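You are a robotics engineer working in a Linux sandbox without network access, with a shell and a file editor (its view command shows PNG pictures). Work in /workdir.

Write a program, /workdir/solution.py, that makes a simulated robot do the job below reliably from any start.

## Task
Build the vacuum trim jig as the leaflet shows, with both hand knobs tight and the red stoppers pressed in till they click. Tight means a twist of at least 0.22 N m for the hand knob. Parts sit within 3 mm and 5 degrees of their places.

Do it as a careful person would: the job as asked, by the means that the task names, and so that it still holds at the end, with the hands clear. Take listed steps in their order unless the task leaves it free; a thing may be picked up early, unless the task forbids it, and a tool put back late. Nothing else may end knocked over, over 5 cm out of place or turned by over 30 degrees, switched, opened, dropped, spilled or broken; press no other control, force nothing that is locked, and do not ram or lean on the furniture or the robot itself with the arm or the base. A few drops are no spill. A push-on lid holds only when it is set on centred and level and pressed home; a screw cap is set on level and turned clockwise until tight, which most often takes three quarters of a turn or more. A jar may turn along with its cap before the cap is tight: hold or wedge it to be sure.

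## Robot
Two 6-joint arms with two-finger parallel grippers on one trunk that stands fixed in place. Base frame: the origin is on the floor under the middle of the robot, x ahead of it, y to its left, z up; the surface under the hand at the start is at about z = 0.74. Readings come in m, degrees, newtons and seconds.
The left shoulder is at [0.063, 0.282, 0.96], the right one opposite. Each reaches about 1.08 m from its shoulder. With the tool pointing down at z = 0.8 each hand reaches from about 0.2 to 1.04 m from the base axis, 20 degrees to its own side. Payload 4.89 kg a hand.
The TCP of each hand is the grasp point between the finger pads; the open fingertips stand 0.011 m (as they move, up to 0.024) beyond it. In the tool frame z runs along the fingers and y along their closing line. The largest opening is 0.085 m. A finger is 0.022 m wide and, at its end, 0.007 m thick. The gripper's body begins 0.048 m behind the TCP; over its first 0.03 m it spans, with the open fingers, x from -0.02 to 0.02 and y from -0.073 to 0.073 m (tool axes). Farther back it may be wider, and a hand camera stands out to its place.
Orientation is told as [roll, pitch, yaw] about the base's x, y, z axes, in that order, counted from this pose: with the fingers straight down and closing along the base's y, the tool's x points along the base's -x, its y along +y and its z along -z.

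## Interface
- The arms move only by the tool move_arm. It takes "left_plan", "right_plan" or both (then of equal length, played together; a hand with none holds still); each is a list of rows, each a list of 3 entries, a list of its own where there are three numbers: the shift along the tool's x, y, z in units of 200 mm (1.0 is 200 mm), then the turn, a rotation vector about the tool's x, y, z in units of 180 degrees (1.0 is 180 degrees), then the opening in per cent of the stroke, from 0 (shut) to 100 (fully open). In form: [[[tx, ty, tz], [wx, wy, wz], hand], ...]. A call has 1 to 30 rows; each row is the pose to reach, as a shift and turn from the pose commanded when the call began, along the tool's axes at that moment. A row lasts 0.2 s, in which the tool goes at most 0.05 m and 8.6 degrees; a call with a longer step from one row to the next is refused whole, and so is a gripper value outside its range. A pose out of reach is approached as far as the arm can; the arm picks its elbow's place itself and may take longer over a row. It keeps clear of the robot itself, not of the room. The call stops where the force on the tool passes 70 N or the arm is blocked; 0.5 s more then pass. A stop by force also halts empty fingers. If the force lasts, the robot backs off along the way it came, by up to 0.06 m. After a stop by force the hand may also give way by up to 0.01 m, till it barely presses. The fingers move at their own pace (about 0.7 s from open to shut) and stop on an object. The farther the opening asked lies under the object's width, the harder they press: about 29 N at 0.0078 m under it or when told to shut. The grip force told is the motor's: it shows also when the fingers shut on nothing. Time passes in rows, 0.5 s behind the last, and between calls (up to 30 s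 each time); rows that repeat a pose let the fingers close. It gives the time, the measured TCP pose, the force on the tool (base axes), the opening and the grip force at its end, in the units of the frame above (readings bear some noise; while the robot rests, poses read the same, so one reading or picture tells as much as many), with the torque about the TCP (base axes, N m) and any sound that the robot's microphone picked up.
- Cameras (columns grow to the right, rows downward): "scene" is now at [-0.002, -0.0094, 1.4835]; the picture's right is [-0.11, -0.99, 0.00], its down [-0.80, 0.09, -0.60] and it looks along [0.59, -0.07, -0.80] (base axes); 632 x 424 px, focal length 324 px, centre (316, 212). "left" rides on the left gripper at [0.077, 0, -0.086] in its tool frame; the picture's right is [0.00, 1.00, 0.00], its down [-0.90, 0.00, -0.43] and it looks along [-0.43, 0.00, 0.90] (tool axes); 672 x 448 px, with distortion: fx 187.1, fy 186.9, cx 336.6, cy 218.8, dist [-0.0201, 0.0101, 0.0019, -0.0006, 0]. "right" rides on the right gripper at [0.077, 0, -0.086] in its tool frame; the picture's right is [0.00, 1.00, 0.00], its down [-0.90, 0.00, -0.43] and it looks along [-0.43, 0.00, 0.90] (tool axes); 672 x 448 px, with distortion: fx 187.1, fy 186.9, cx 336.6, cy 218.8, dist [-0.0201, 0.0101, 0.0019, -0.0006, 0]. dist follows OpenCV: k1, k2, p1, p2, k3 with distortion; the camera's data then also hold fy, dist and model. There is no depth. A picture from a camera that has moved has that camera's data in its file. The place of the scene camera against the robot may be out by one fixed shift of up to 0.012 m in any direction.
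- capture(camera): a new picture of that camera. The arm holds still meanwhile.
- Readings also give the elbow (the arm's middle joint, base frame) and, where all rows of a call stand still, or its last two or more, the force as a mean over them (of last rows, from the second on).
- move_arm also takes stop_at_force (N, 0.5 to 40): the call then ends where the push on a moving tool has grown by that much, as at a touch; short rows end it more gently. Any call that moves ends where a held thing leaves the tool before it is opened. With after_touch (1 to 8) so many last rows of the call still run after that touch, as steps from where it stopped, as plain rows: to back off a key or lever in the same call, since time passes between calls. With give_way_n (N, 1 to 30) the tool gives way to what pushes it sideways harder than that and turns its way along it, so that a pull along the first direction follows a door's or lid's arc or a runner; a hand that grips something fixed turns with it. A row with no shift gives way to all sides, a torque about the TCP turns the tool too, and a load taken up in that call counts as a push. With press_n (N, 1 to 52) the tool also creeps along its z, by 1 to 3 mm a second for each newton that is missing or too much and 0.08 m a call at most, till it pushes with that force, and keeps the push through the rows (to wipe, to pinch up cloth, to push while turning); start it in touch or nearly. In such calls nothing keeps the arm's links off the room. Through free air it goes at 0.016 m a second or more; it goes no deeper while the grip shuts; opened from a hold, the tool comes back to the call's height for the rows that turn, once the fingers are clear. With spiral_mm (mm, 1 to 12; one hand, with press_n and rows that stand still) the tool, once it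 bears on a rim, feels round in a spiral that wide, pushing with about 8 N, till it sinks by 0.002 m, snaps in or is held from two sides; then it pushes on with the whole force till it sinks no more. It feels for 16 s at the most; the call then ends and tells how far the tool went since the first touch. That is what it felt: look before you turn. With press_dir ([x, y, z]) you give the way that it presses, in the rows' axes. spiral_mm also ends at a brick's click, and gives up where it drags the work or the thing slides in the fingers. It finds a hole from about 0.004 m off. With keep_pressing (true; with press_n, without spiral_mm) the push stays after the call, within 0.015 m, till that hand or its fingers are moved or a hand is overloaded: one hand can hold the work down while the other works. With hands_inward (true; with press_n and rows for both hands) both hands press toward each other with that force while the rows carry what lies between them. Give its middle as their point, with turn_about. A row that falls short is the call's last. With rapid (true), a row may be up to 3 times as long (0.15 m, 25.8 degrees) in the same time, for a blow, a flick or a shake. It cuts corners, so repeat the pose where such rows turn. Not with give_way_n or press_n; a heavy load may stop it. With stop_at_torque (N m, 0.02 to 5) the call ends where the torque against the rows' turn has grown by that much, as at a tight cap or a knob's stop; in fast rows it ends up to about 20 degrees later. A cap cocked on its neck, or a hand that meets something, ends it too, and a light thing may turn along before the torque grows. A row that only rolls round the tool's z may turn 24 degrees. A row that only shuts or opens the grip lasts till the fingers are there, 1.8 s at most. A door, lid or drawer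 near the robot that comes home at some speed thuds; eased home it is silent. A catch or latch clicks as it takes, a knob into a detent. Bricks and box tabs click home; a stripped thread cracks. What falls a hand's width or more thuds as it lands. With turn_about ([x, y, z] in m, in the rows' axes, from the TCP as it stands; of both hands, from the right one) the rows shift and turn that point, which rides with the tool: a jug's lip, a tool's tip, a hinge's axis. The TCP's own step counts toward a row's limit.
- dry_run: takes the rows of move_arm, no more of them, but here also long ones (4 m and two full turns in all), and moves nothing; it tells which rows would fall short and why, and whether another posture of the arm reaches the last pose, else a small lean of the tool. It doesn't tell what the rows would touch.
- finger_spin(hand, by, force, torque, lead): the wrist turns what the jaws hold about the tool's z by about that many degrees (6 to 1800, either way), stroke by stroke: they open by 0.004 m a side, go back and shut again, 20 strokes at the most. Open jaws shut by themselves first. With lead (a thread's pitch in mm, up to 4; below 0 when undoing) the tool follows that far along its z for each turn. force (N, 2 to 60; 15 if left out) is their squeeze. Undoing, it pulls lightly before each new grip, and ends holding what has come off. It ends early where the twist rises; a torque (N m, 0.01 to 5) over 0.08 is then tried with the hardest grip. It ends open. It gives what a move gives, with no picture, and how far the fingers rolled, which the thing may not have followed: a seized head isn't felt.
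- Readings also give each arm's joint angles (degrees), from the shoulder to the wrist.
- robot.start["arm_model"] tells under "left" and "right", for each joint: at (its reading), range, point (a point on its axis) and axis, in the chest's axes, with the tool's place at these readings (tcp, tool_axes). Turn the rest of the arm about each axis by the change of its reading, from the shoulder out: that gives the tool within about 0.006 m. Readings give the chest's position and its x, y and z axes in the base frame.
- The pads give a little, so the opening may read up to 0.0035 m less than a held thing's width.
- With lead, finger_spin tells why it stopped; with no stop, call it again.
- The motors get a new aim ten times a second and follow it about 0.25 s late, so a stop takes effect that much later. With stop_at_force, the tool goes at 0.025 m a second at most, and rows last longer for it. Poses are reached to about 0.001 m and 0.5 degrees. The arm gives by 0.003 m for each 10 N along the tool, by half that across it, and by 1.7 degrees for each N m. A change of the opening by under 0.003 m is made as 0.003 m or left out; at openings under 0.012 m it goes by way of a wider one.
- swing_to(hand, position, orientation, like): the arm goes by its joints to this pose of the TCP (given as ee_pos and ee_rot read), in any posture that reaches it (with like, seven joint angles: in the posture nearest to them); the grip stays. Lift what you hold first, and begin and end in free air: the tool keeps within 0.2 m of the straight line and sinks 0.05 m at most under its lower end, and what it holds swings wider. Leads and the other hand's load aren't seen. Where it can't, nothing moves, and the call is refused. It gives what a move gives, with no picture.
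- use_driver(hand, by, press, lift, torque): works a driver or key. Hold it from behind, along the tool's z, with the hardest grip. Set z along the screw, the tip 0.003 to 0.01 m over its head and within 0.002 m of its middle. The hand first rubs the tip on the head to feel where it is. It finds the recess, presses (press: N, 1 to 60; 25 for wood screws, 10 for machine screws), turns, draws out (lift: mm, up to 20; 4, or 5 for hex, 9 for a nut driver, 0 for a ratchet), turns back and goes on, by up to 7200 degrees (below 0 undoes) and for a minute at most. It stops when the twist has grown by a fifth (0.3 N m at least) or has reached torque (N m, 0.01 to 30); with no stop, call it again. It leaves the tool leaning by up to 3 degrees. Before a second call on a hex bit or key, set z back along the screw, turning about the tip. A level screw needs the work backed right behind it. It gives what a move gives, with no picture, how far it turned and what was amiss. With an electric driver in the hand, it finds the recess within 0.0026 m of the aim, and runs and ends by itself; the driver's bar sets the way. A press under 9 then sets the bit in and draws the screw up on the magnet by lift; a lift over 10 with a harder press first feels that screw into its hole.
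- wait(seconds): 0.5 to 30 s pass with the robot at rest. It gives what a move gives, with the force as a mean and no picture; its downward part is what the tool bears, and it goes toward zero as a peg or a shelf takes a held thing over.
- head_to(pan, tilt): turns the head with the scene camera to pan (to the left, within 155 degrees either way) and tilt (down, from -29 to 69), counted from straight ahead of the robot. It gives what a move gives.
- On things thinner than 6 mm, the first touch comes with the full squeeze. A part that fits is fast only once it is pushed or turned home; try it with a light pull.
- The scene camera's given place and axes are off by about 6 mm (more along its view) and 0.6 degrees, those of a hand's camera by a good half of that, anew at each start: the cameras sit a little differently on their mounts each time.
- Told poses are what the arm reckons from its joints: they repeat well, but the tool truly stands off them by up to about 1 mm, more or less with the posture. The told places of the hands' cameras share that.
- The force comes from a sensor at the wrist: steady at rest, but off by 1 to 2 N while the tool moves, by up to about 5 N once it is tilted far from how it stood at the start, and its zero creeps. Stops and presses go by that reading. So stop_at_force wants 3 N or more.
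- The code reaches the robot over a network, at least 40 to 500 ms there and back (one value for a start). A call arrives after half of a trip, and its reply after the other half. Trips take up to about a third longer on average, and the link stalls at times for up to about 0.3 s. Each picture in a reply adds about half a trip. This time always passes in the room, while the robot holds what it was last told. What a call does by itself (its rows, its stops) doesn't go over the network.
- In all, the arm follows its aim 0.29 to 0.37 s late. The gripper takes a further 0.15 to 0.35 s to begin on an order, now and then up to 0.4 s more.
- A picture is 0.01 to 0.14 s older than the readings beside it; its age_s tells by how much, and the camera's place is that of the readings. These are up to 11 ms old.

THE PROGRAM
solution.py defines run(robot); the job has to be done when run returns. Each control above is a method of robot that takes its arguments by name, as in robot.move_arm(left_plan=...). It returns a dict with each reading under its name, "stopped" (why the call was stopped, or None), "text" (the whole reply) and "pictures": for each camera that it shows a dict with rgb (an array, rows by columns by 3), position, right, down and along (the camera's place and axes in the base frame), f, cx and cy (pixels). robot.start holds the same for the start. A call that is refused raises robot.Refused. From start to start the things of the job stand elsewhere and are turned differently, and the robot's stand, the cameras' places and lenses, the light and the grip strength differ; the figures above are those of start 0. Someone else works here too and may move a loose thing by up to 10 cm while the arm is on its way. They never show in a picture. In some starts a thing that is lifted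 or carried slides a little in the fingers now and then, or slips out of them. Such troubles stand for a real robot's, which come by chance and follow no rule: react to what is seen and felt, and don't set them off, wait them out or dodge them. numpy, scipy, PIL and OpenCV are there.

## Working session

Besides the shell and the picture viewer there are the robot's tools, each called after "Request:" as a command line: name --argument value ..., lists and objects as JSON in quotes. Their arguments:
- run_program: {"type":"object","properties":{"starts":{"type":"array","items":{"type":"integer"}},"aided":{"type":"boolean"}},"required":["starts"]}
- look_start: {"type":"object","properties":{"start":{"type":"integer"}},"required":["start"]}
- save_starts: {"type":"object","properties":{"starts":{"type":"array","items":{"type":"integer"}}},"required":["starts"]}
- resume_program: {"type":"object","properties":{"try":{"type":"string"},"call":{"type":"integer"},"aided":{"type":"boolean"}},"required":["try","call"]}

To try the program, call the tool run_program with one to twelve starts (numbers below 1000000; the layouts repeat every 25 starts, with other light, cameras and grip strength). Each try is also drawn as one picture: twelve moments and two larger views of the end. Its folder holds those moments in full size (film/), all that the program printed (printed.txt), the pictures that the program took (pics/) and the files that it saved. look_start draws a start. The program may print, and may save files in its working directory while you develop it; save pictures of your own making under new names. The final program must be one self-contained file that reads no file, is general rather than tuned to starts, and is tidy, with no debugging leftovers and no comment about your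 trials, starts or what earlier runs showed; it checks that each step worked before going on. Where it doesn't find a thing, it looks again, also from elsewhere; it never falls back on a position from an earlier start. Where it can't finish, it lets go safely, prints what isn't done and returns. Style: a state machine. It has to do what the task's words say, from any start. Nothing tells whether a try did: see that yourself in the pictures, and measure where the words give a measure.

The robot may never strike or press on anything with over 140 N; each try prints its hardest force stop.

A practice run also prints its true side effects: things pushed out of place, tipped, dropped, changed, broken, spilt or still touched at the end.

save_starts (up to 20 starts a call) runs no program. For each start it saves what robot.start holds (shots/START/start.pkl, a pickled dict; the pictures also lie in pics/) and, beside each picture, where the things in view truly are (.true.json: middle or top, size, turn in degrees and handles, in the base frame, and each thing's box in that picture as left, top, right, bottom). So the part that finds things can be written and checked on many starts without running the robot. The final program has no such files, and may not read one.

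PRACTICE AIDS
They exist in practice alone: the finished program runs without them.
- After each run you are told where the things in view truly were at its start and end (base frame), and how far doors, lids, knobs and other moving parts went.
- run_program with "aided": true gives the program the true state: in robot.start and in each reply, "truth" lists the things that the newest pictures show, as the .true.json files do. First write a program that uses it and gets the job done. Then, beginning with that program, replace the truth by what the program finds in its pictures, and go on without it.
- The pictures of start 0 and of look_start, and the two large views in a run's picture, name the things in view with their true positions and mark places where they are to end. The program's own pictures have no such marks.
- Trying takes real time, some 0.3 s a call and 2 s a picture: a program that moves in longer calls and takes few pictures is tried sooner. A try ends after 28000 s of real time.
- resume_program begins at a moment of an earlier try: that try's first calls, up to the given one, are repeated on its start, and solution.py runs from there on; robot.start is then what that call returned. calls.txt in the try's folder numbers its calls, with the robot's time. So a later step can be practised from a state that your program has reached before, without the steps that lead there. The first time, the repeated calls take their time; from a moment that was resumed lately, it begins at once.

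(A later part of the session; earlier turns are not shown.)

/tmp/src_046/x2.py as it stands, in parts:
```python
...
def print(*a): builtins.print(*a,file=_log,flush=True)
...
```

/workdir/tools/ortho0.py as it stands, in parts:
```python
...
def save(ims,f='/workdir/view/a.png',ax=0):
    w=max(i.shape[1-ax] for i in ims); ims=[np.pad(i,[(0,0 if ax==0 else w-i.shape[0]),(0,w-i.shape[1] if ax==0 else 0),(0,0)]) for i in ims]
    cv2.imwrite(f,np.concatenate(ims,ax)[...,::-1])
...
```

Request:
run_program --starts '[149,160,165,147,126,134,139,142]' --aided false

```text
start 149: the program ran to its end; ended at 1217 s after 602 calls; force stops 0; side effects: none; picture: runs/046_start149/film.png
truly, at the start (base frame, m): jig base middle [0.851, -0.002, 0.797], turned -135.0 degrees; long wall middle [1.039, 0.231, 0.771], turned -45.0 degrees; long wall middle [0.976, 0.194, 0.771], turned -45.0 degrees; plain end wall middle [0.73, -0.228, 0.767], turned 152.0 degrees; holed baffle middle [0.682, -0.198, 0.767], turned 132.0 degrees; hose end wall middle [0.731, -0.387, 0.767], turned 165.0 degrees; fiber gasket middle [1.112, 0.342, 0.756], turned -53.0 degrees; resin nest middle [0.507, -0.281, 0.754], turned -40.0 degrees; crown block middle [0.56, -0.121, 0.751], turned -137.0 degrees; dowel pin middle [0.894, 0.228, 0.757], turned -140.0 degrees; spacer ring middle [0.579, 0.003, 0.745], turned -141.0 degrees; tooling ball middle [0.763, 0.24, 0.76], turned -11.0 degrees; flanged bushing middle [0.608, 0.09, 0.75], turned -104.0 degrees; spacer ring middle [0.795, 0.147, 0.764], turned 43.0 degrees; tooling ball middle [0.863, 0.329, 0.76], turned 167.0 degrees; flanged bushing middle [0.637, -0.084, 0.752], turned -103.0 degrees
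truly, at the end (base frame, m): jig base middle [0.817, 0.0, 0.797], turned -135.0 degrees; long wall middle [0.854, -0.037, 0.788], turned 45.0 degrees; long wall middle [0.781, 0.037, 0.788], turned -135.0 degrees; hose end wall middle [0.729, -0.089, 0.792], turned -135.0 degrees; resin nest middle [0.816, 0.0, 0.838], turned -135.0 degrees; crown block middle [0.816, 0.0, 0.863], turned -135.0 degrees; dowel pin middle [0.835, 0.02, 0.853], turned -155.0 degrees; spacer ring middle [0.874, 0.056, 0.841], turned -169.0 degrees; tooling ball middle [0.662, -0.062, 0.771], turned -19.0 degrees; dowel pin middle [0.796, -0.02, 0.853], turned 74.0 degrees; spacer ring middle [0.76, -0.057, 0.841], turned 38.0 degrees; tooling ball middle [0.879, 0.154, 0.771], turned 157.0 degrees; flanged bushing middle [0.755, -0.155, 0.762], turned -96.0 degrees; hand knob middle [0.874, 0.056, 0.861], turned -80.0 degrees; port stopper middle [0.749, -0.021, 0.837], turned -179.0 degrees; hand knob middle [0.76, -0.057, 0.861], turned 106.0 degrees

start 160: the program ran to its end; ended at 1417 s after 657 calls; force stops 0; side effects: none; picture: runs/046_start160/film.png
truly, at the start (base frame, m): jig base middle [0.503, 0.15, 0.797], turned -90.0 degrees; long wall middle [0.498, 0.432, 0.771], turned -5.0 degrees; long wall middle [0.521, 0.379, 0.771], turned 2.0 degrees; plain end wall middle [0.637, 0.065, 0.767], turned -3.0 degrees; holed baffle middle [0.6, -0.13, 0.767], turned 171.0 degrees; hose end wall middle [0.452, -0.091, 0.767], turned 178.0 degrees; fiber gasket middle [0.425, 0.58, 0.756], turned 2.0 degrees; resin nest middle [0.484, -0.31, 0.754], turned 86.0 degrees; crown block middle [0.358, -0.122, 0.751], turned -5.0 degrees; spacer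 ring middle [0.285, 0.355, 0.745], turned 157.0 degrees; tooling ball middle [0.397, 0.021, 0.758], turned 34.0 degrees; flanged bushing middle [0.514, -0.11, 0.752], turned -111.0 degrees; spacer ring middle [0.265, 0.076, 0.745], turned -143.0 degrees; tooling ball middle [0.393, 0.291, 0.757], turned 65.0 degrees; flanged bushing middle [0.533, -0.058, 0.752], turned 79.0 degrees; hand knob middle [0.252, 0.274, 0.749], turned 167.0 degrees
truly, at the end (base frame, m): jig base middle [0.502, 0.15, 0.797], turned -90.0 degrees; long wall middle [0.45, 0.15, 0.788], turned -90.0 degrees; hose end wall middle [0.503, 0.024, 0.792], turned -90.0 degrees; resin nest middle [0.501, 0.15, 0.838], turned -90.0 degrees; crown block middle [0.501, 0.15, 0.863], turned 90.0 degrees; tooling ball middle [0.435, 0.303, 0.771], turned 28.0 degrees; flanged bushing middle [0.568, -0.003, 0.762], turned -116.0 degrees; tooling ball middle [0.436, -0.003, 0.771], turned 34.0 degrees; hand knob middle [0.502, 0.23, 0.861], turned -48.0 degrees; port stopper middle [0.469, 0.212, 0.837], turned 15.0 degrees; hand knob middle [0.502, 0.07, 0.861], turned -80.0 degrees; port stopper middle [0.469, 0.088, 0.837], turned 156.0 degrees; gasket rest middle [0.425, 0.58, 0.747], turned -88.0 degrees

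start 165: the program ran to its end; ended at 1399 s after 605 calls; force stops 0; side effects: none; picture: runs/046_start165/film.png
truly, at the start (base frame, m): jig base middle [0.815, 0.104, 0.797], turned -135.0 degrees; long wall middle [0.989, 0.324, 0.771], turned -43.0 degrees; long wall middle [0.98, 0.234, 0.771], turned -46.0 degrees; plain end wall middle [0.699, -0.135, 0.767], turned -59.0 degrees; holed baffle middle [0.794, -0.118, 0.767], turned -42.0 degrees; hose end wall middle [0.614, -0.053, 0.767], turned 132.0 degrees; fiber gasket middle [1.041, 0.479, 0.756], turned -37.0 degrees; resin nest middle [0.41, -0.187, 0.754], turned 156.0 degrees; crown block middle [0.506, -0.003, 0.751], turned 29.0 degrees; dowel pin middle [0.886, -0.037, 0.757], turned -30.0 degrees; spacer ring middle [0.452, 0.061, 0.745], turned -117.0 degrees; tooling ball middle [0.569, 0.194, 0.76], turned -59.0 degrees; flanged bushing middle [0.686, 0.322, 0.752], turned 19.0 degrees; dowel pin middle [0.745, 0.2, 0.757], turned -13.0 degrees; spacer ring middle [0.762, 0.343, 0.764], turned 155.0 degrees; tooling ball middle [0.788, 0.416, 0.76], turned 140.0 degrees
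truly, at the end (base frame, m): jig base middle [0.815, 0.104, 0.797], turned -135.0 degrees; long wall middle [0.778, 0.141, 0.788], turned -135.0 degrees; long wall middle [0.852, 0.067, 0.788], turned 45.0 degrees; hose end wall middle [0.727, 0.015, 0.792], turned -135.0 degrees; resin nest middle [0.816, 0.104, 0.838], turned -135.0 degrees; crown block middle [0.815, 0.104, 0.863], turned 45.0 degrees; dowel pin middle [0.836, 0.124, 0.853], turned -34.0 degrees; spacer ring middle [0.872, 0.16, 0.841], turned -72.0 degrees; tooling ball middle [0.877, 0.259, 0.771], turned -45.0 degrees; dowel pin middle [0.795, 0.084, 0.853], turned 12.0 degrees; tooling ball middle [0.66, 0.043, 0.771], turned 117.0 degrees; flanged bushing middle [0.754, -0.051, 0.762], turned -67.0 degrees; hand knob middle [0.758, 0.047, 0.861], turned -64.0 degrees; port stopper middle [0.837, 0.171, 0.837], turned 9.0 degrees; hand knob middle [0.872, 0.16, 0.861], turned -54.0 degrees; port stopper middle [0.749, 0.083, 0.837], turned -28.0 degrees

start 147: the program ran to its end; ended at 1411 s after 621 calls; force stops 0; side effects: none; picture: runs/046_start147/film.png
truly, at the start (base frame, m): jig base middle [0.815, 0.104, 0.797], turned -135.0 degrees; long wall middle [1.096, 0.218, 0.771], turned 135.0 degrees; long wall middle [0.928, 0.296, 0.771], turned -50.0 degrees; plain end wall middle [0.647, -0.218, 0.767], turned -50.0 degrees; holed baffle middle [0.612, -0.077, 0.767], turned -51.0 degrees; hose end wall middle [0.581, -0.009, 0.767], turned 141.0 degrees; fiber gasket middle [1.112, 0.363, 0.756], turned -48.0 degrees; resin nest middle [0.451, -0.155, 0.754], turned 133.0 degrees; crown block middle [0.526, 0.032, 0.751], turned -136.0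 degrees; dowel pin middle [0.966, 0.436, 0.757], turned -35.0 degrees; spacer ring middle [0.611, 0.25, 0.745], turned 25.0 degrees; tooling ball middle [0.79, 0.235, 0.756], turned -9.0 degrees; flanged bushing middle [0.772, -0.166, 0.752], turned 35.0 degrees; dowel pin middle [0.827, 0.409, 0.757], turned 58.0 degrees; spacer ring middle [0.677, -0.093, 0.745], turned 163.0 degrees; tooling ball middle [0.722, 0.37, 0.76], turned 50.0 degrees
truly, at the end (base frame, m): jig base middle [0.815, 0.104, 0.797], turned -135.0 degrees; long wall middle [0.779, 0.141, 0.788], turned -135.0 degrees; long wall middle [0.852, 0.067, 0.788], turned 45.0 degrees; hose end wall middle [0.727, 0.015, 0.792], turned -135.0 degrees; resin nest middle [0.815, 0.104, 0.838], turned -135.0 degrees; crown block middle [0.816, 0.104, 0.863], turned -135.0 degrees; dowel pin middle [0.835, 0.124, 0.853], turned -58.0 degrees; spacer ring middle [0.873, 0.161, 0.841], turned 19.0 degrees; flanged bushing middle [0.754, -0.051, 0.762], turned 37.0 degrees; dowel pin middle [0.796, 0.084, 0.853], turned 6.0 degrees; spacer ring middle [0.759, 0.048, 0.841], turned 179.0 degrees; tooling ball middle [0.661, 0.042, 0.771], turned 32.0 degrees; hand knob middle [0.872, 0.161, 0.861], turned -49.0 degrees; port stopper middle [0.837, 0.17, 0.837], turned -43.0 degrees; hand knob middle [0.759, 0.047, 0.861], turned 162.0 degrees; port stopper middle [0.749, 0.082, 0.837], turned -62.0 degrees

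start 126: the program ran to its end; ended at 1067 s after 540 calls; force stops 0; side effects: none; picture: runs/046_start126/film.png
truly, at the start (base frame, m): jig base middle [0.553, 0.55, 0.797], turned -90.0 degrees; long wall middle [0.494, 0.825, 0.771], turned -6.0 degrees; long wall middle [0.503, 0.777, 0.771], turned 0.0 degrees; plain end wall middle [0.776, 0.308, 0.767], turned 87.0 degrees; holed baffle middle [0.342, 0.255, 0.767], turned -1.0 degrees; hose end wall middle [0.499, 0.322, 0.767], turned 74.0 degrees; fiber gasket middle [0.486, 0.981, 0.756], turned -22.0 degrees; resin nest middle [0.556, 0.075, 0.754], turned -85.0 degrees; crown block middle [0.397, 0.255, 0.751], turned -78.0 degrees; dowel pin middle [0.488, 0.749, 0.757], turned 22.0 degrees; spacer ring middle [0.358, 0.706, 0.764], turned 106.0 degrees; tooling ball middle [0.357, 0.634, 0.765], turned -90.0 degrees; flanged bushing middle [0.408, 0.339, 0.752], turned 137.0 degrees; spacer ring middle [0.4, 0.612, 0.764], turned -168.0 degrees; tooling ball middle [0.306, 0.62, 0.76], turned -24.0 degrees; flanged bushing middle [0.307, 0.533, 0.752], turned 158.0 degrees
truly, at the end (base frame, m): jig base middle [0.554, 0.549, 0.797], turned -90.0 degrees; long wall middle [0.502, 0.549, 0.788], turned -90.0 degrees; long wall middle [0.606, 0.549, 0.788], turned 90.0 degrees; hose end wall middle [0.556, 0.423, 0.792], turned -90.0 degrees; resin nest middle [0.555, 0.549, 0.838], turned -90.0 degrees; crown block middle [0.555, 0.549, 0.863], turned 91.0 degrees; dowel pin middle [0.555, 0.577, 0.853], turned -2.0 degrees; spacer ring middle [0.555, 0.629, 0.841], turned 81.0 degrees; tooling ball middle [0.489, 0.396, 0.771], turned -133.0 degrees; dowel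 pin middle [0.556, 0.521, 0.853], turned -23.0 degrees; spacer ring middle [0.555, 0.47, 0.841], turned 161.0 degrees; flanged bushing middle [0.621, 0.397, 0.762], turned 135.0 degrees; hand knob middle [0.555, 0.469, 0.861], turned -38.0 degrees; port stopper middle [0.523, 0.611, 0.837], turned -126.0 degrees; hand knob middle [0.554, 0.629, 0.861], turned -175.0 degrees; port stopper middle [0.523, 0.487, 0.837], turned -132.0 degrees

start 134: the program ran to its end; ended at 1431 s after 665 calls; force stops 0; side effects: none; picture: runs/046_start134/film.png
truly, at the start (base frame, m): jig base middle [0.553, 0.2, 0.797], turned -90.0 degrees; long wall middle [0.511, 0.482, 0.771], turned 7.0 degrees; long wall middle [0.421, 0.41, 0.771], turned -178.0 degrees; plain end wall middle [0.682, -0.028, 0.767], turned 105.0 degrees; holed baffle middle [0.577, -0.057, 0.767], turned 174.0 degrees; hose end wall middle [0.523, -0.064, 0.767], turned 179.0 degrees; fiber gasket middle [0.502, 0.618, 0.756], turned -17.0 degrees; resin nest middle [0.527, -0.219, 0.754], turned 172.0 degrees; crown block middle [0.398, -0.055, 0.751], turned -90.0 degrees; dowel pin middle [0.358, 0.448, 0.757], turned 97.0 degrees; spacer ring middle [0.417, 0.006, 0.745], turned -120.0 degrees; tooling ball middle [0.314, 0.327, 0.76], turned 171.0 degrees; flanged bushing middle [0.311, 0.061, 0.752], turned 49.0 degrees; dowel pin middle [0.32, 0.527, 0.757], turned -119.0 degrees; spacer ring middle [0.385, 0.111, 0.764], turned 42.0 degrees; tooling ball middle [0.672, 0.3, 0.76], turned 51.0 degrees
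truly, at the end (base frame, m): jig base middle [0.553, 0.199, 0.797], turned -90.0 degrees; long wall middle [0.502, 0.199, 0.788], turned -90.0 degrees; resin nest middle [0.554, 0.199, 0.838], turned -90.0 degrees; crown block middle [0.554, 0.2, 0.863], turned -90.0 degrees; dowel pin middle [0.554, 0.171, 0.853], turned 48.0 degrees; spacer ring middle [0.554, 0.119, 0.841], turned -156.0 degrees; tooling ball middle [0.487, 0.353, 0.771], turned -171.0 degrees; spacer ring middle [0.554, 0.28, 0.841], turned 76.0 degrees; tooling ball middle [0.488, 0.046, 0.771], turned 20.0 degrees; flanged bushing middle [0.619, 0.047, 0.762], turned -83.0 degrees; hand knob middle [0.553, 0.279, 0.861], turned -50.0 degrees; port stopper middle [0.522, 0.137, 0.837], turned 134.0 degrees; hand knob middle [0.553, 0.119, 0.861], turned -69.0 degrees; port stopper middle [0.522, 0.261, 0.837], turned 136.0 degrees

start 139: the program ran to its end; ended at 1608 s after 672 calls; force stops 0; side effects: none; picture: runs/046_start139/film.png
truly, at the start (base frame, m): jig base middle [0.553, 0.0, 0.797], turned -90.0 degrees; long wall middle [0.503, 0.292, 0.771], turned -4.0 degrees; long wall middle [0.534, 0.238, 0.771], turned -3.0 degrees; plain end wall middle [0.629, -0.298, 0.767], turned -8.0 degrees; holed baffle middle [0.752, -0.264, 0.767], turned -43.0 degrees; hose end wall middle [0.52, -0.232, 0.767], turned -118.0 degrees; fiber gasket middle [0.464, 0.43, 0.756], turned 10.0 degrees; resin nest middle [0.465, -0.47, 0.754], turned -82.0 degrees; crown block middle [0.388, -0.261, 0.751], turned -89.0 degrees; dowel pin middle [0.313, -0.113, 0.745], turned -72.0 degrees; spacer ring middle [0.311, -0.051, 0.745], turned 168.0 degrees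; tooling ball middle [0.3, -0.101, 0.76], turned -70.0 degrees; flanged bushing middle [0.333, -0.183, 0.752], turned 171.0 degrees; dowel pin middle [0.379, 0.235, 0.757], turned -135.0 degrees; spacer ring middle [0.346, 0.075, 0.764], turned 105.0 degrees; tooling ball middle [0.412, 0.176, 0.765], turned 71.0 degrees
truly, at the end (base frame, m): jig base middle [0.552, 0.001, 0.797], turned -90.0 degrees; long wall middle [0.5, 0.002, 0.788], turned -90.0 degrees; fiber gasket middle [0.552, 0.001, 0.822], turned -90.0 degrees; resin nest middle [0.552, 0.001, 0.838], turned -90.0 degrees; crown block middle [0.552, 0.002, 0.863], turned -90.0 degrees; tooling ball middle [0.487, 0.154, 0.771], turned -32.0 degrees; flanged bushing middle [0.618, -0.152, 0.762], turned 163.0 degrees; tooling ball middle [0.486, -0.152, 0.771], turned 51.0 degrees; flanged bushing middle [0.619, 0.154, 0.762], turned -103.0 degrees; hand knob middle [0.553, 0.081, 0.861], turned -10.0 degrees; port stopper middle [0.52, 0.064, 0.837], turned -111.0 degrees; hand knob middle [0.552, -0.079, 0.861], turned 99.0 degrees; port stopper middle [0.52, -0.06, 0.837], turned -117.0 degrees

start 142: the program ran to its end; ended at 1375 s after 644 calls; force stops 0; side effects: none; picture: runs/046_start142/film.png
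truly, at the start (base frame, m): jig base middle [0.815, 0.104, 0.797], turned -135.0 degrees; long wall middle [0.976, 0.356, 0.771], turned -45.0 degrees; long wall middle [1.005, 0.263, 0.771], turned -43.0 degrees; plain end wall middle [0.741, -0.203, 0.767], turned 87.0 degrees; holed baffle middle [0.614, -0.096, 0.767], turned 134.0 degrees; hose end wall middle [0.583, -0.018, 0.767], turned 112.0 degrees; fiber gasket middle [1.09, 0.44, 0.756], turned -64.0 degrees; resin nest middle [0.511, -0.185, 0.754], turned -42.0 degrees; crown block middle [0.513, 0.02, 0.751], turned -139.0 degrees; dowel pin middle [0.741, 0.388, 0.757], turned 117.0 degrees; spacer ring middle [0.627, 0.268, 0.745], turned 50.0 degrees; tooling ball middle [0.883, 0.388, 0.76], turned -93.0 degrees; flanged bushing middle [0.511, 0.115, 0.752], turned -164.0 degrees; dowel pin middle [0.652, 0.292, 0.757], turned 157.0 degrees; spacer ring middle [0.936, 0.049, 0.745], turned 50.0 degrees; tooling ball middle [0.77, 0.268, 0.765], turned -135.0 degrees
truly, at the end (base frame, m): jig base middle [0.816, 0.103, 0.797], turned -135.0 degrees; long wall middle [0.778, 0.139, 0.788], turned -135.0 degrees; long wall middle [0.853, 0.066, 0.788], turned 45.0 degrees; hose end wall middle [0.727, 0.013, 0.792], turned -135.0 degrees; resin nest middle [0.816, 0.102, 0.838], turned -135.0 degrees; crown block middle [0.816, 0.102, 0.863], turned -135.0 degrees; dowel pin middle [0.836, 0.122, 0.853], turned 87.0 degrees; spacer ring middle [0.759, 0.046, 0.841], turned 42.0 degrees; tooling ball middle [0.661, 0.042, 0.771], turned -117.0 degrees; flanged bushing middle [0.754, -0.052, 0.762], turned 172.0 degrees; dowel pin middle [0.796, 0.082, 0.853], turned 139.0 degrees; spacer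 ring middle [0.872, 0.159, 0.841], turned 52.0 degrees; tooling ball middle [0.877, 0.257, 0.771], turned -131.0 degrees; hand knob middle [0.872, 0.159, 0.861], turned 127.0 degrees; port stopper middle [0.75, 0.081, 0.837], turned 19.0 degrees; hand knob middle [0.759, 0.046, 0.861], turned -61.0 degrees
```

```bash
cd /workdir; md5sum solution.py; ls runs/046_start149 runs/046_start149/film | head -40 | tr '\n' ' '; echo; cat runs/046_start*/printed.txt | head; wc -l runs/046_start149/calls.txt; grep -n "stop_at_torque" runs/046_start149/calls.txt | sed -n '11p' | cut -c1-500; tail -4 runs/046_start149/calls.txt | cut -c1-400; ls runs/046_start149/pics | tail -4
```

```text
1c4ba440ad3875e97d4f29c6387df868  solution.py
runs/046_start149: calls.txt film film.png pics printed.txt solution.py  runs/046_start149/film: 00_0s.png 01_35s.png 02_75s.png 03_139s.png 04_197s.png 05_280s.png 06_385s.png 07_542s.png 08_758s.png 09_888s.png 10_1045s.png 11_1217s.png 
602 runs/046_start149/calls.txt
599 1209.8 s capture
600 1211.5 s move_arm
601 1211.7 s capture
602 1216.8 s move_arm
652_right.json
652_right.png
654_right.json
654_right.png
```

```bash
cd /workdir; python - <<'E'
import glob,cv2,numpy as np
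ims=[]
for d in sorted(glob.glob('runs/046_start*')):
    f=sorted(glob.glob(d+'/pics/*.png'),key=lambda p:int(p.split('/')[-1].split('_')[0]))[-1]
    im=cv2.imread(f)[40:380,110:560].copy(); cv2.putText(im,d[-3:],(8,28),0,0.9,(0,255,255),2); ims.append(im)
ims.append(np.zeros_like(ims[0]))
cv2.imwrite('view/a.png',np.vstack([np.hstack(ims[k:k+3]) for k in (0,3,6)]))
E
echo "final twist per knob, logged builds:"; for d in runs/04[35]_start*; do echo -n "${d: -3}: "; grep -B1 "== release.*knob" $d/log.txt | grep -o "twist [0-9.]*" | tr '\n' ' '; echo -n " clicks $(grep -c 'heard.*snap' $d/log.txt); "; done; echo
```

```text
final twist per knob, logged builds:
104: twist 0.33 twist 0.35  clicks 2; 105:  clicks 0; 107: twist 0.45 twist 0.36  clicks 2; 108: twist 0.31 twist 0.33  clicks 2; 113: twist 0.36 twist 0.33  clicks 2; 118: twist 0.37 twist 0.31  clicks 2; 119: twist 0.41 twist 0.32  clicks 2; 120: twist 0.37 twist 0.40  clicks 2; 121: twist 0.31 twist 0.38  clicks 2; 123: twist 0.32 twist 0.36  clicks 2; 127: twist 0.33 twist 0.31  clicks 2; 130: twist 0.33 twist 0.34  clicks 2; 135:  clicks 0; 136: twist 0.38 twist 0.37  clicks 2; 178: twist 0.35 twist 0.35  clicks 2; 191: twist 0.36 twist 0.36  clicks 2; 
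```

View /workdir/view/a.png

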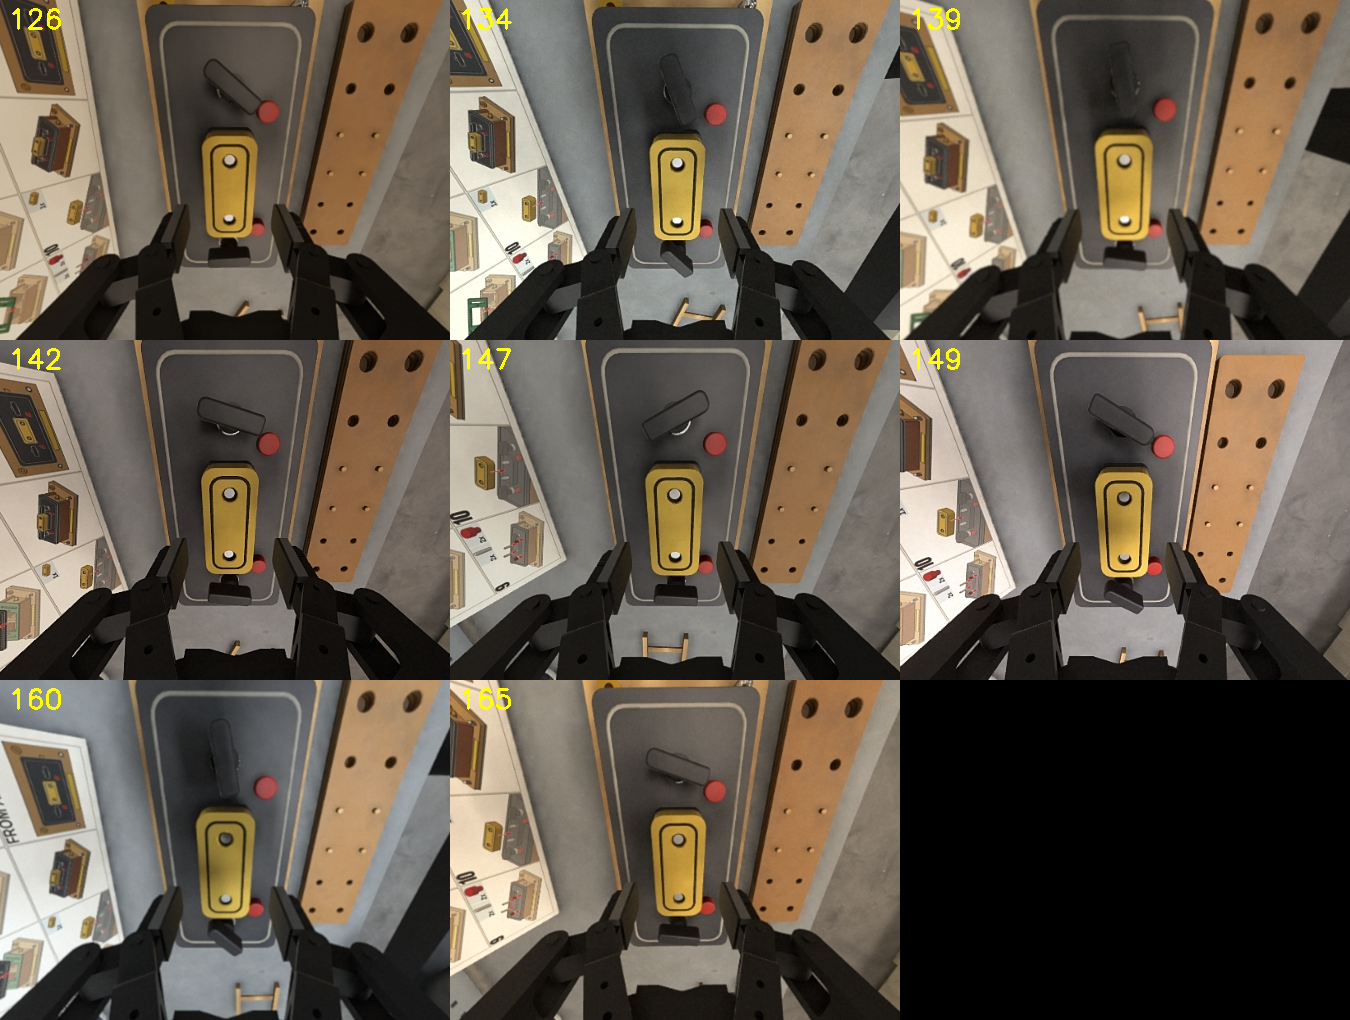

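```bash
md5sum /workdir/solution.py; wc -l /workdir/solution.py; ls /workdir
```

```text
1c4ba440ad3875e97d4f29c6387df868  /workdir/solution.py
2876 /workdir/solution.py
pics
runs
shots
solution.py
src
start0
tools
view
```

Request:
run_program --starts '[125,131,137,155]' --aided false

```text
start 125: the program ran to its end; ended at 1206 s after 587 calls; force stops 0; side effects: none; picture: runs/047_start125/film.png
truly, at the start (base frame, m): jig base middle [0.815, 0.033, 0.797], turned -135.0 degrees; long wall middle [1.017, 0.231, 0.771], turned 130.0 degrees; long wall middle [0.97, 0.194, 0.771], turned 131.0 degrees; plain end wall middle [0.705, -0.23, 0.767], turned -81.0 degrees; holed baffle middle [0.656, -0.186, 0.767], turned 143.0 degrees; hose end wall middle [0.809, -0.329, 0.767], turned 124.0 degrees; fiber gasket middle [1.074, 0.363, 0.756], turned -48.0 degrees; resin nest middle [0.451, -0.245, 0.754], turned 109.0 degrees; crown block middle [0.513, -0.05, 0.751], turned -132.0 degrees; dowel pin middle [0.69, 0.244, 0.757], turned -81.0 degrees; spacer ring middle [0.783, 0.273, 0.764], turned -126.0 degrees; tooling ball middle [0.545, 0.017, 0.748], turned 130.0 degrees; flanged bushing middle [0.562, 0.107, 0.752], turned 157.0 degrees; dowel pin middle [0.815, 0.312, 0.757], turned -36.0 degrees; spacer ring middle [0.833, 0.246, 0.764], turned -132.0 degrees; tooling ball middle [0.501, 0.046, 0.76], turned -36.0 degrees
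truly, at the end (base frame, m): jig base middle [0.816, 0.034, 0.797], turned -135.0 degrees; long wall middle [0.853, -0.002, 0.788], turned 45.0 degrees; long wall middle [0.779, 0.071, 0.788], turned -135.0 degrees; hose end wall middle [0.728, -0.056, 0.792], turned -134.0 degrees; resin nest middle [0.816, 0.034, 0.838], turned -135.0 degrees; crown block middle [0.815, 0.034, 0.863], turned -134.0 degrees; dowel pin middle [0.835, 0.054, 0.853], turned -88.0 degrees; spacer ring middle [0.759, -0.022, 0.841], turned -141.0 degrees; tooling ball middle [0.661, -0.028, 0.771], turned 169.0 degrees; dowel pin middle [0.796, 0.014, 0.853], turned -66.0 degrees; spacer ring middle [0.872, 0.091, 0.841], turned -146.0 degrees; flanged bushing middle [0.754, -0.121, 0.762], turned -134.0 degrees; hand knob middle [0.872, 0.091, 0.861], turned -55.0 degrees; port stopper middle [0.749, 0.013, 0.837], turned 32.0 degrees; hand knob middle [0.759, -0.023, 0.861], turned -37.0 degrees; port stopper middle [0.837, 0.101, 0.837], turned -3.0 degrees

start 131: the program ran to its end; ended at 1145 s after 553 calls; force stops 0; side effects: none; picture: runs/047_start131/film.png
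truly, at the start (base frame, m): jig base middle [0.815, 0.033, 0.797], turned -135.0 degrees; long wall middle [0.994, 0.276, 0.771], turned -48.0 degrees; long wall middle [0.91, 0.254, 0.771], turned -55.0 degrees; plain end wall middle [0.727, -0.217, 0.767], turned -130.0 degrees; holed baffle middle [0.985, -0.022, 0.767], turned 118.0 degrees; hose end wall middle [0.596, -0.107, 0.767], turned -133.0 degrees; fiber gasket middle [1.045, 0.394, 0.756], turned -58.0 degrees; resin nest middle [0.488, -0.243, 0.754], turned -44.0 degrees; crown block middle [0.531, -0.036, 0.751], turned -135.0 degrees; dowel pin middle [0.643, 0.221, 0.757], turned -23.0 degrees; spacer ring middle [0.734, 0.219, 0.764], turned -84.0 degrees; tooling ball middle [0.869, 0.389, 0.76], turned -91.0 degrees; flanged bushing middle [0.559, 0.104, 0.752], turned -114.0 degrees; dowel pin middle [0.764, 0.314, 0.757], turned 93.0 degrees; spacer ring middle [0.764, 0.247, 0.764], turned 59.0 degrees; tooling ball middle [0.628, 0.178, 0.76], turned 28.0 degrees
truly, at the end (base frame, m): jig base middle [0.814, 0.033, 0.797], turned -135.0 degrees; long wall middle [0.777, 0.07, 0.788], turned -135.0 degrees; long wall middle [0.852, -0.004, 0.788], turned 45.0 degrees; hose end wall middle [0.726, -0.057, 0.792], turned -135.0 degrees; resin nest middle [0.814, 0.033, 0.838], turned -135.0 degrees; crown block middle [0.814, 0.033, 0.863], turned -135.0 degrees; dowel pin middle [0.834, 0.053, 0.853], turned -29.0 degrees; spacer ring middle [0.871, 0.09, 0.841], turned -99.0 degrees; tooling ball middle [0.875, 0.188, 0.771], turned -143.0 degrees; flanged bushing middle [0.753, -0.122, 0.762], turned -98.0 degrees; dowel pin middle [0.794, 0.013, 0.853], turned 91.0 degrees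; spacer ring middle [0.758, -0.023, 0.841], turned 39.0 degrees; tooling ball middle [0.66, -0.029, 0.771], turned 17.0 degrees; hand knob middle [0.871, 0.09, 0.861], turned 124.0 degrees; port stopper middle [0.748, 0.011, 0.837], turned -141.0 degrees; hand knob middle [0.758, -0.024, 0.861], turned 148.0 degrees

start 137: the program ran to its end; ended at 1220 s after 600 calls; force stops 0; side effects: none; picture: runs/047_start137/film.png
truly, at the start (base frame, m): jig base middle [0.815, 0.033, 0.797], turned -135.0 degrees; long wall middle [0.982, 0.248, 0.771], turned 138.0 degrees; long wall middle [0.924, 0.23, 0.771], turned -52.0 degrees; plain end wall middle [0.641, -0.268, 0.767], turned 138.0 degrees; holed baffle middle [0.651, -0.17, 0.767], turned 147.0 degrees; hose end wall middle [0.745, -0.285, 0.767], turned -81.0 degrees; fiber gasket middle [1.102, 0.323, 0.756], turned -21.0 degrees; resin nest middle [0.416, -0.227, 0.754], turned 57.0 degrees; crown block middle [0.554, -0.052, 0.751], turned 20.0 degrees; dowel pin middle [0.54, 0.08, 0.757], turned -6.0 degrees; spacer ring middle [0.71, 0.273, 0.745], turned -65.0 degrees; tooling ball middle [0.611, 0.172, 0.76], turned 103.0 degrees; flanged bushing middle [0.615, -0.117, 0.752], turned -63.0 degrees; dowel pin middle [0.533, 0.114, 0.757], turned 44.0 degrees; spacer ring middle [0.782, 0.358, 0.745], turned -17.0 degrees; tooling ball middle [0.866, 0.381, 0.76], turned -83.0 degrees
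truly, at the end (base frame, m): jig base middle [0.814, 0.033, 0.797], turned -135.0 degrees; long wall middle [0.777, 0.07, 0.788], turned -135.0 degrees; long wall middle [0.851, -0.004, 0.788], turned 45.0 degrees; hose end wall middle [0.726, -0.057, 0.792], turned -135.0 degrees; resin nest middle [0.814, 0.033, 0.838], turned -135.0 degrees; crown block middle [0.813, 0.033, 0.863], turned 45.0 degrees; tooling ball middle [0.66, -0.029, 0.771], turned 85.0 degrees; flanged bushing middle [0.754, -0.122, 0.762], turned -122.0 degrees; hand knob middle [0.758, -0.023, 0.861], turned 156.0 degrees; port stopper middle [0.747, 0.011, 0.837], turned -138.0 degrees; hand knob middle [0.871, 0.09, 0.861], turned -63.0 degrees

start 155: the program ran to its end; ended at 1516 s after 744 calls; force stops 0; side effects: none; picture: runs/047_start155/film.png
truly, at the start (base frame, m): jig base middle [0.851, 0.139, 0.797], turned -135.0 degrees; long wall middle [0.987, 0.431, 0.771], turned -51.0 degrees; long wall middle [0.931, 0.388, 0.771], turned -46.0 degrees; plain end wall middle [0.723, -0.094, 0.767], turned -127.0 degrees; holed baffle middle [0.693, -0.214, 0.767], turned -15.0 degrees; hose end wall middle [0.61, -0.027, 0.767], turned -131.0 degrees; fiber gasket middle [1.099, 0.472, 0.756], turned -46.0 degrees; resin nest middle [0.46, -0.143, 0.754], turned -24.0 degrees; crown block middle [0.538, 0.119, 0.751], turned 76.0 degrees; dowel pin middle [0.769, 0.407, 0.757], turned 172.0 degrees; spacer ring middle [0.643, 0.15, 0.764], turned -81.0 degrees; tooling ball middle [0.709, 0.366, 0.76], turned 85.0 degrees; flanged bushing middle [0.596, 0.216, 0.752], turned 36.0 degrees; dowel pin middle [0.698, 0.327, 0.757], turned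 -85.0 degrees; tooling ball middle [0.817, 0.261, 0.756], turned -142.0 degrees; flanged bushing middle [0.661, 0.301, 0.752], turned 58.0 degrees
truly, at the end (base frame, m): jig base middle [0.852, 0.153, 0.797], turned -141.0 degrees; long wall middle [0.885, 0.113, 0.788], turned 39.0 degrees; long wall middle [0.819, 0.194, 0.788], turned -141.0 degrees; hose end wall middle [0.755, 0.074, 0.792], turned -141.0 degrees; resin nest middle [0.852, 0.153, 0.838], turned -141.0 degrees; crown block middle [0.852, 0.154, 0.863], turned -141.0 degrees; dowel pin middle [0.83, 0.136, 0.853], turned 161.0 degrees; tooling ball middle [0.692, 0.108, 0.771], turned 59.0 degrees; dowel pin middle [0.873, 0.171, 0.853], turned -94.0 degrees; spacer ring middle [0.914, 0.205, 0.841], turned 48.0 degrees; flanged bushing middle [0.775, 0.006, 0.762], turned 36.0 degrees; hand knob middle [0.914, 0.204, 0.861], turned 125.0 degrees; port stopper middle [0.783, 0.139, 0.837], turned 1.0 degrees; hand knob middle [0.79, 0.103, 0.861], turned 116.0 degrees; port stopper middle [0.88, 0.217, 0.837], turned 27.0 degrees
```

```bash
cd /workdir/runs; for s in 125 131 137 155; do echo "== $s"; cat 047_start$s/printed.txt | tail -20; ls 047_start$s/pics | tail -4; ls 047_start$s; done
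```

```text
== 125
637_left.json
637_left.png
639_left.json
639_left.png
calls.txt
film
film.png
pics
printed.txt
solution.py
== 131
602_right.json
602_right.png
604_right.json
604_right.png
calls.txt
film
film.png
pics
printed.txt
solution.py
== 137
649_right.json
649_right.png
651_right.json
651_right.png
calls.txt
film
film.png
pics
printed.txt
solution.py
== 155
800_left.json
800_left.png
802_left.json
802_left.png
calls.txt
film
film.png
pics
printed.txt
solution.py
```

View /workdir/runs/047_start155/film.png

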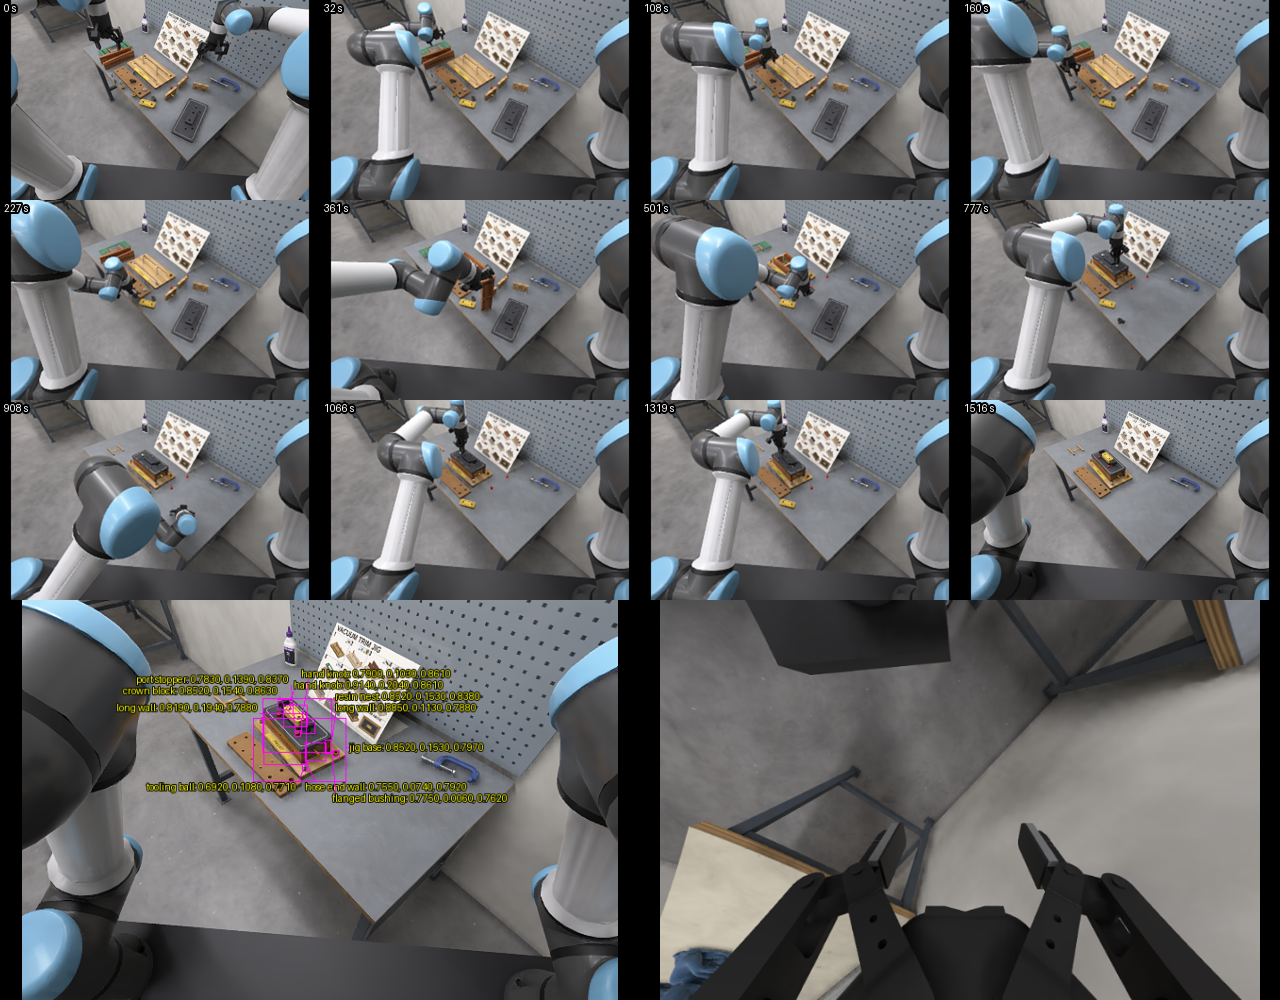

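```bash
cd /workdir/runs; python3 - <<'E'
from PIL import Image
import glob
ims=[]
for s in (125,131,137,155):
    fs=sorted(glob.glob(f'047_start{s}/pics/*_left.png')+glob.glob(f'047_start{s}/pics/*_right.png'))
    ims.append(Image.open(fs[-1]).convert('RGB')); print(fs[-1])
W,H=ims[0].size
m=Image.new('RGB',(2*W,2*H))
for i,im in enumerate(ims): m.paste(im,((i%2)*W,(i//2)*H))
m.save('/workdir/view/m047.png')
E
head -5 047_start155/calls.txt; sed -n 300,310p 047_start155/calls.txt | cut -c1-250; wc -c 047_start*/printed.txt
```

```text
047_start125/pics/639_left.png
047_start131/pics/604_right.png
047_start137/pics/651_right.png
047_start155/pics/802_left.png
1 3.2 s move_arm
2 7.0 s move_arm
3 7.1 s capture
4 15.7 s move_arm
5 15.9 s capture
300 552.0 s move_arm
301 552.2 s capture
302 553.7 s move_arm
303 553.9 s capture
304 555.5 s move_arm
305 556.5 s move_arm
306 557.9 s move_arm
307 559.2 s move_arm
308 561.0 s move_arm
309 561.1 s capture
310 563.8 s move_arm
0 047_start125/printed.txt
0 047_start131/printed.txt
0 047_start137/printed.txt
0 047_start155/printed.txt
0 total
```

View /workdir/view/m047.png

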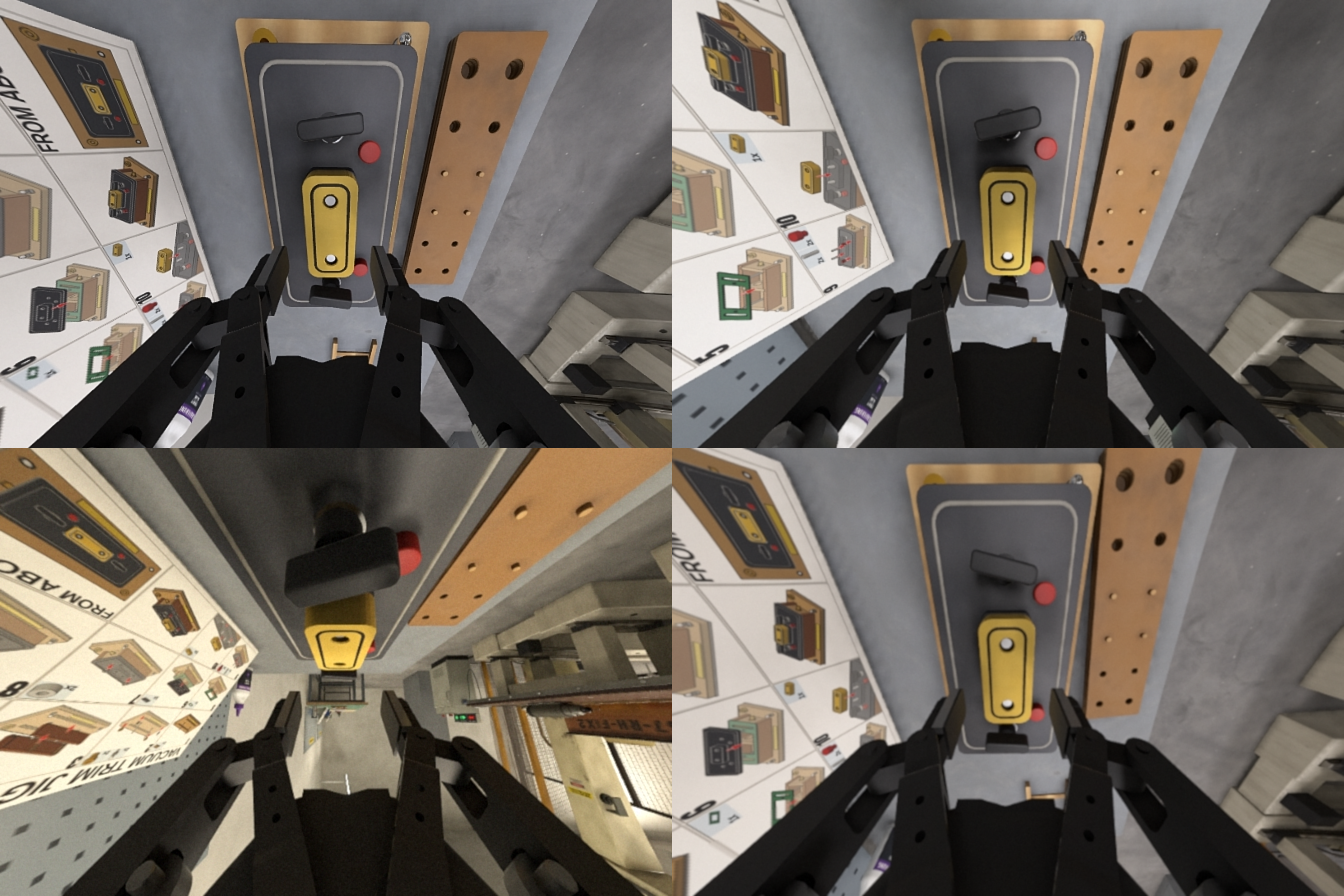

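```bash
cd /workdir/runs/047_start155; ls film; python3 - <<'E'
from PIL import Image
import glob
fs=sorted(glob.glob('film/*'))
print(fs)
sel=[fs[i] for i in (0,6,7,8,9,10)]
ims=[Image.open(f).convert('RGB') for f in sel]
W,H=ims[0].size
print(W,H)
crop=[im.crop((int(W*.25),int(H*.1),int(W*.85),int(H*.85))).resize((int(W*.6*1.4),int(H*.75*1.4))) for im in ims]
w,h=crop[0].size
m=Image.new('RGB',(3*w,2*h))
for i,im in enumerate(crop): m.paste(im,((i%3)*w,(i//3)*h))
m.save('/workdir/view/m155.png')
E
grep -v -E 'move_arm|capture' calls.txt | head -80
```

```text
00_0s.png
01_32s.png
02_108s.png
03_160s.png
04_227s.png
05_361s.png
06_501s.png
07_777s.png
08_908s.png
09_1066s.png
10_1319s.png
11_1516s.png
['film/00_0s.png', 'film/01_32s.png', 'film/02_108s.png', 'film/03_160s.png', 'film/04_227s.png', 'film/05_361s.png', 'film/06_501s.png', 'film/07_777s.png', 'film/08_908s.png', 'film/09_1066s.png', 'film/10_1319s.png', 'film/11_1516s.png']
640 400
```

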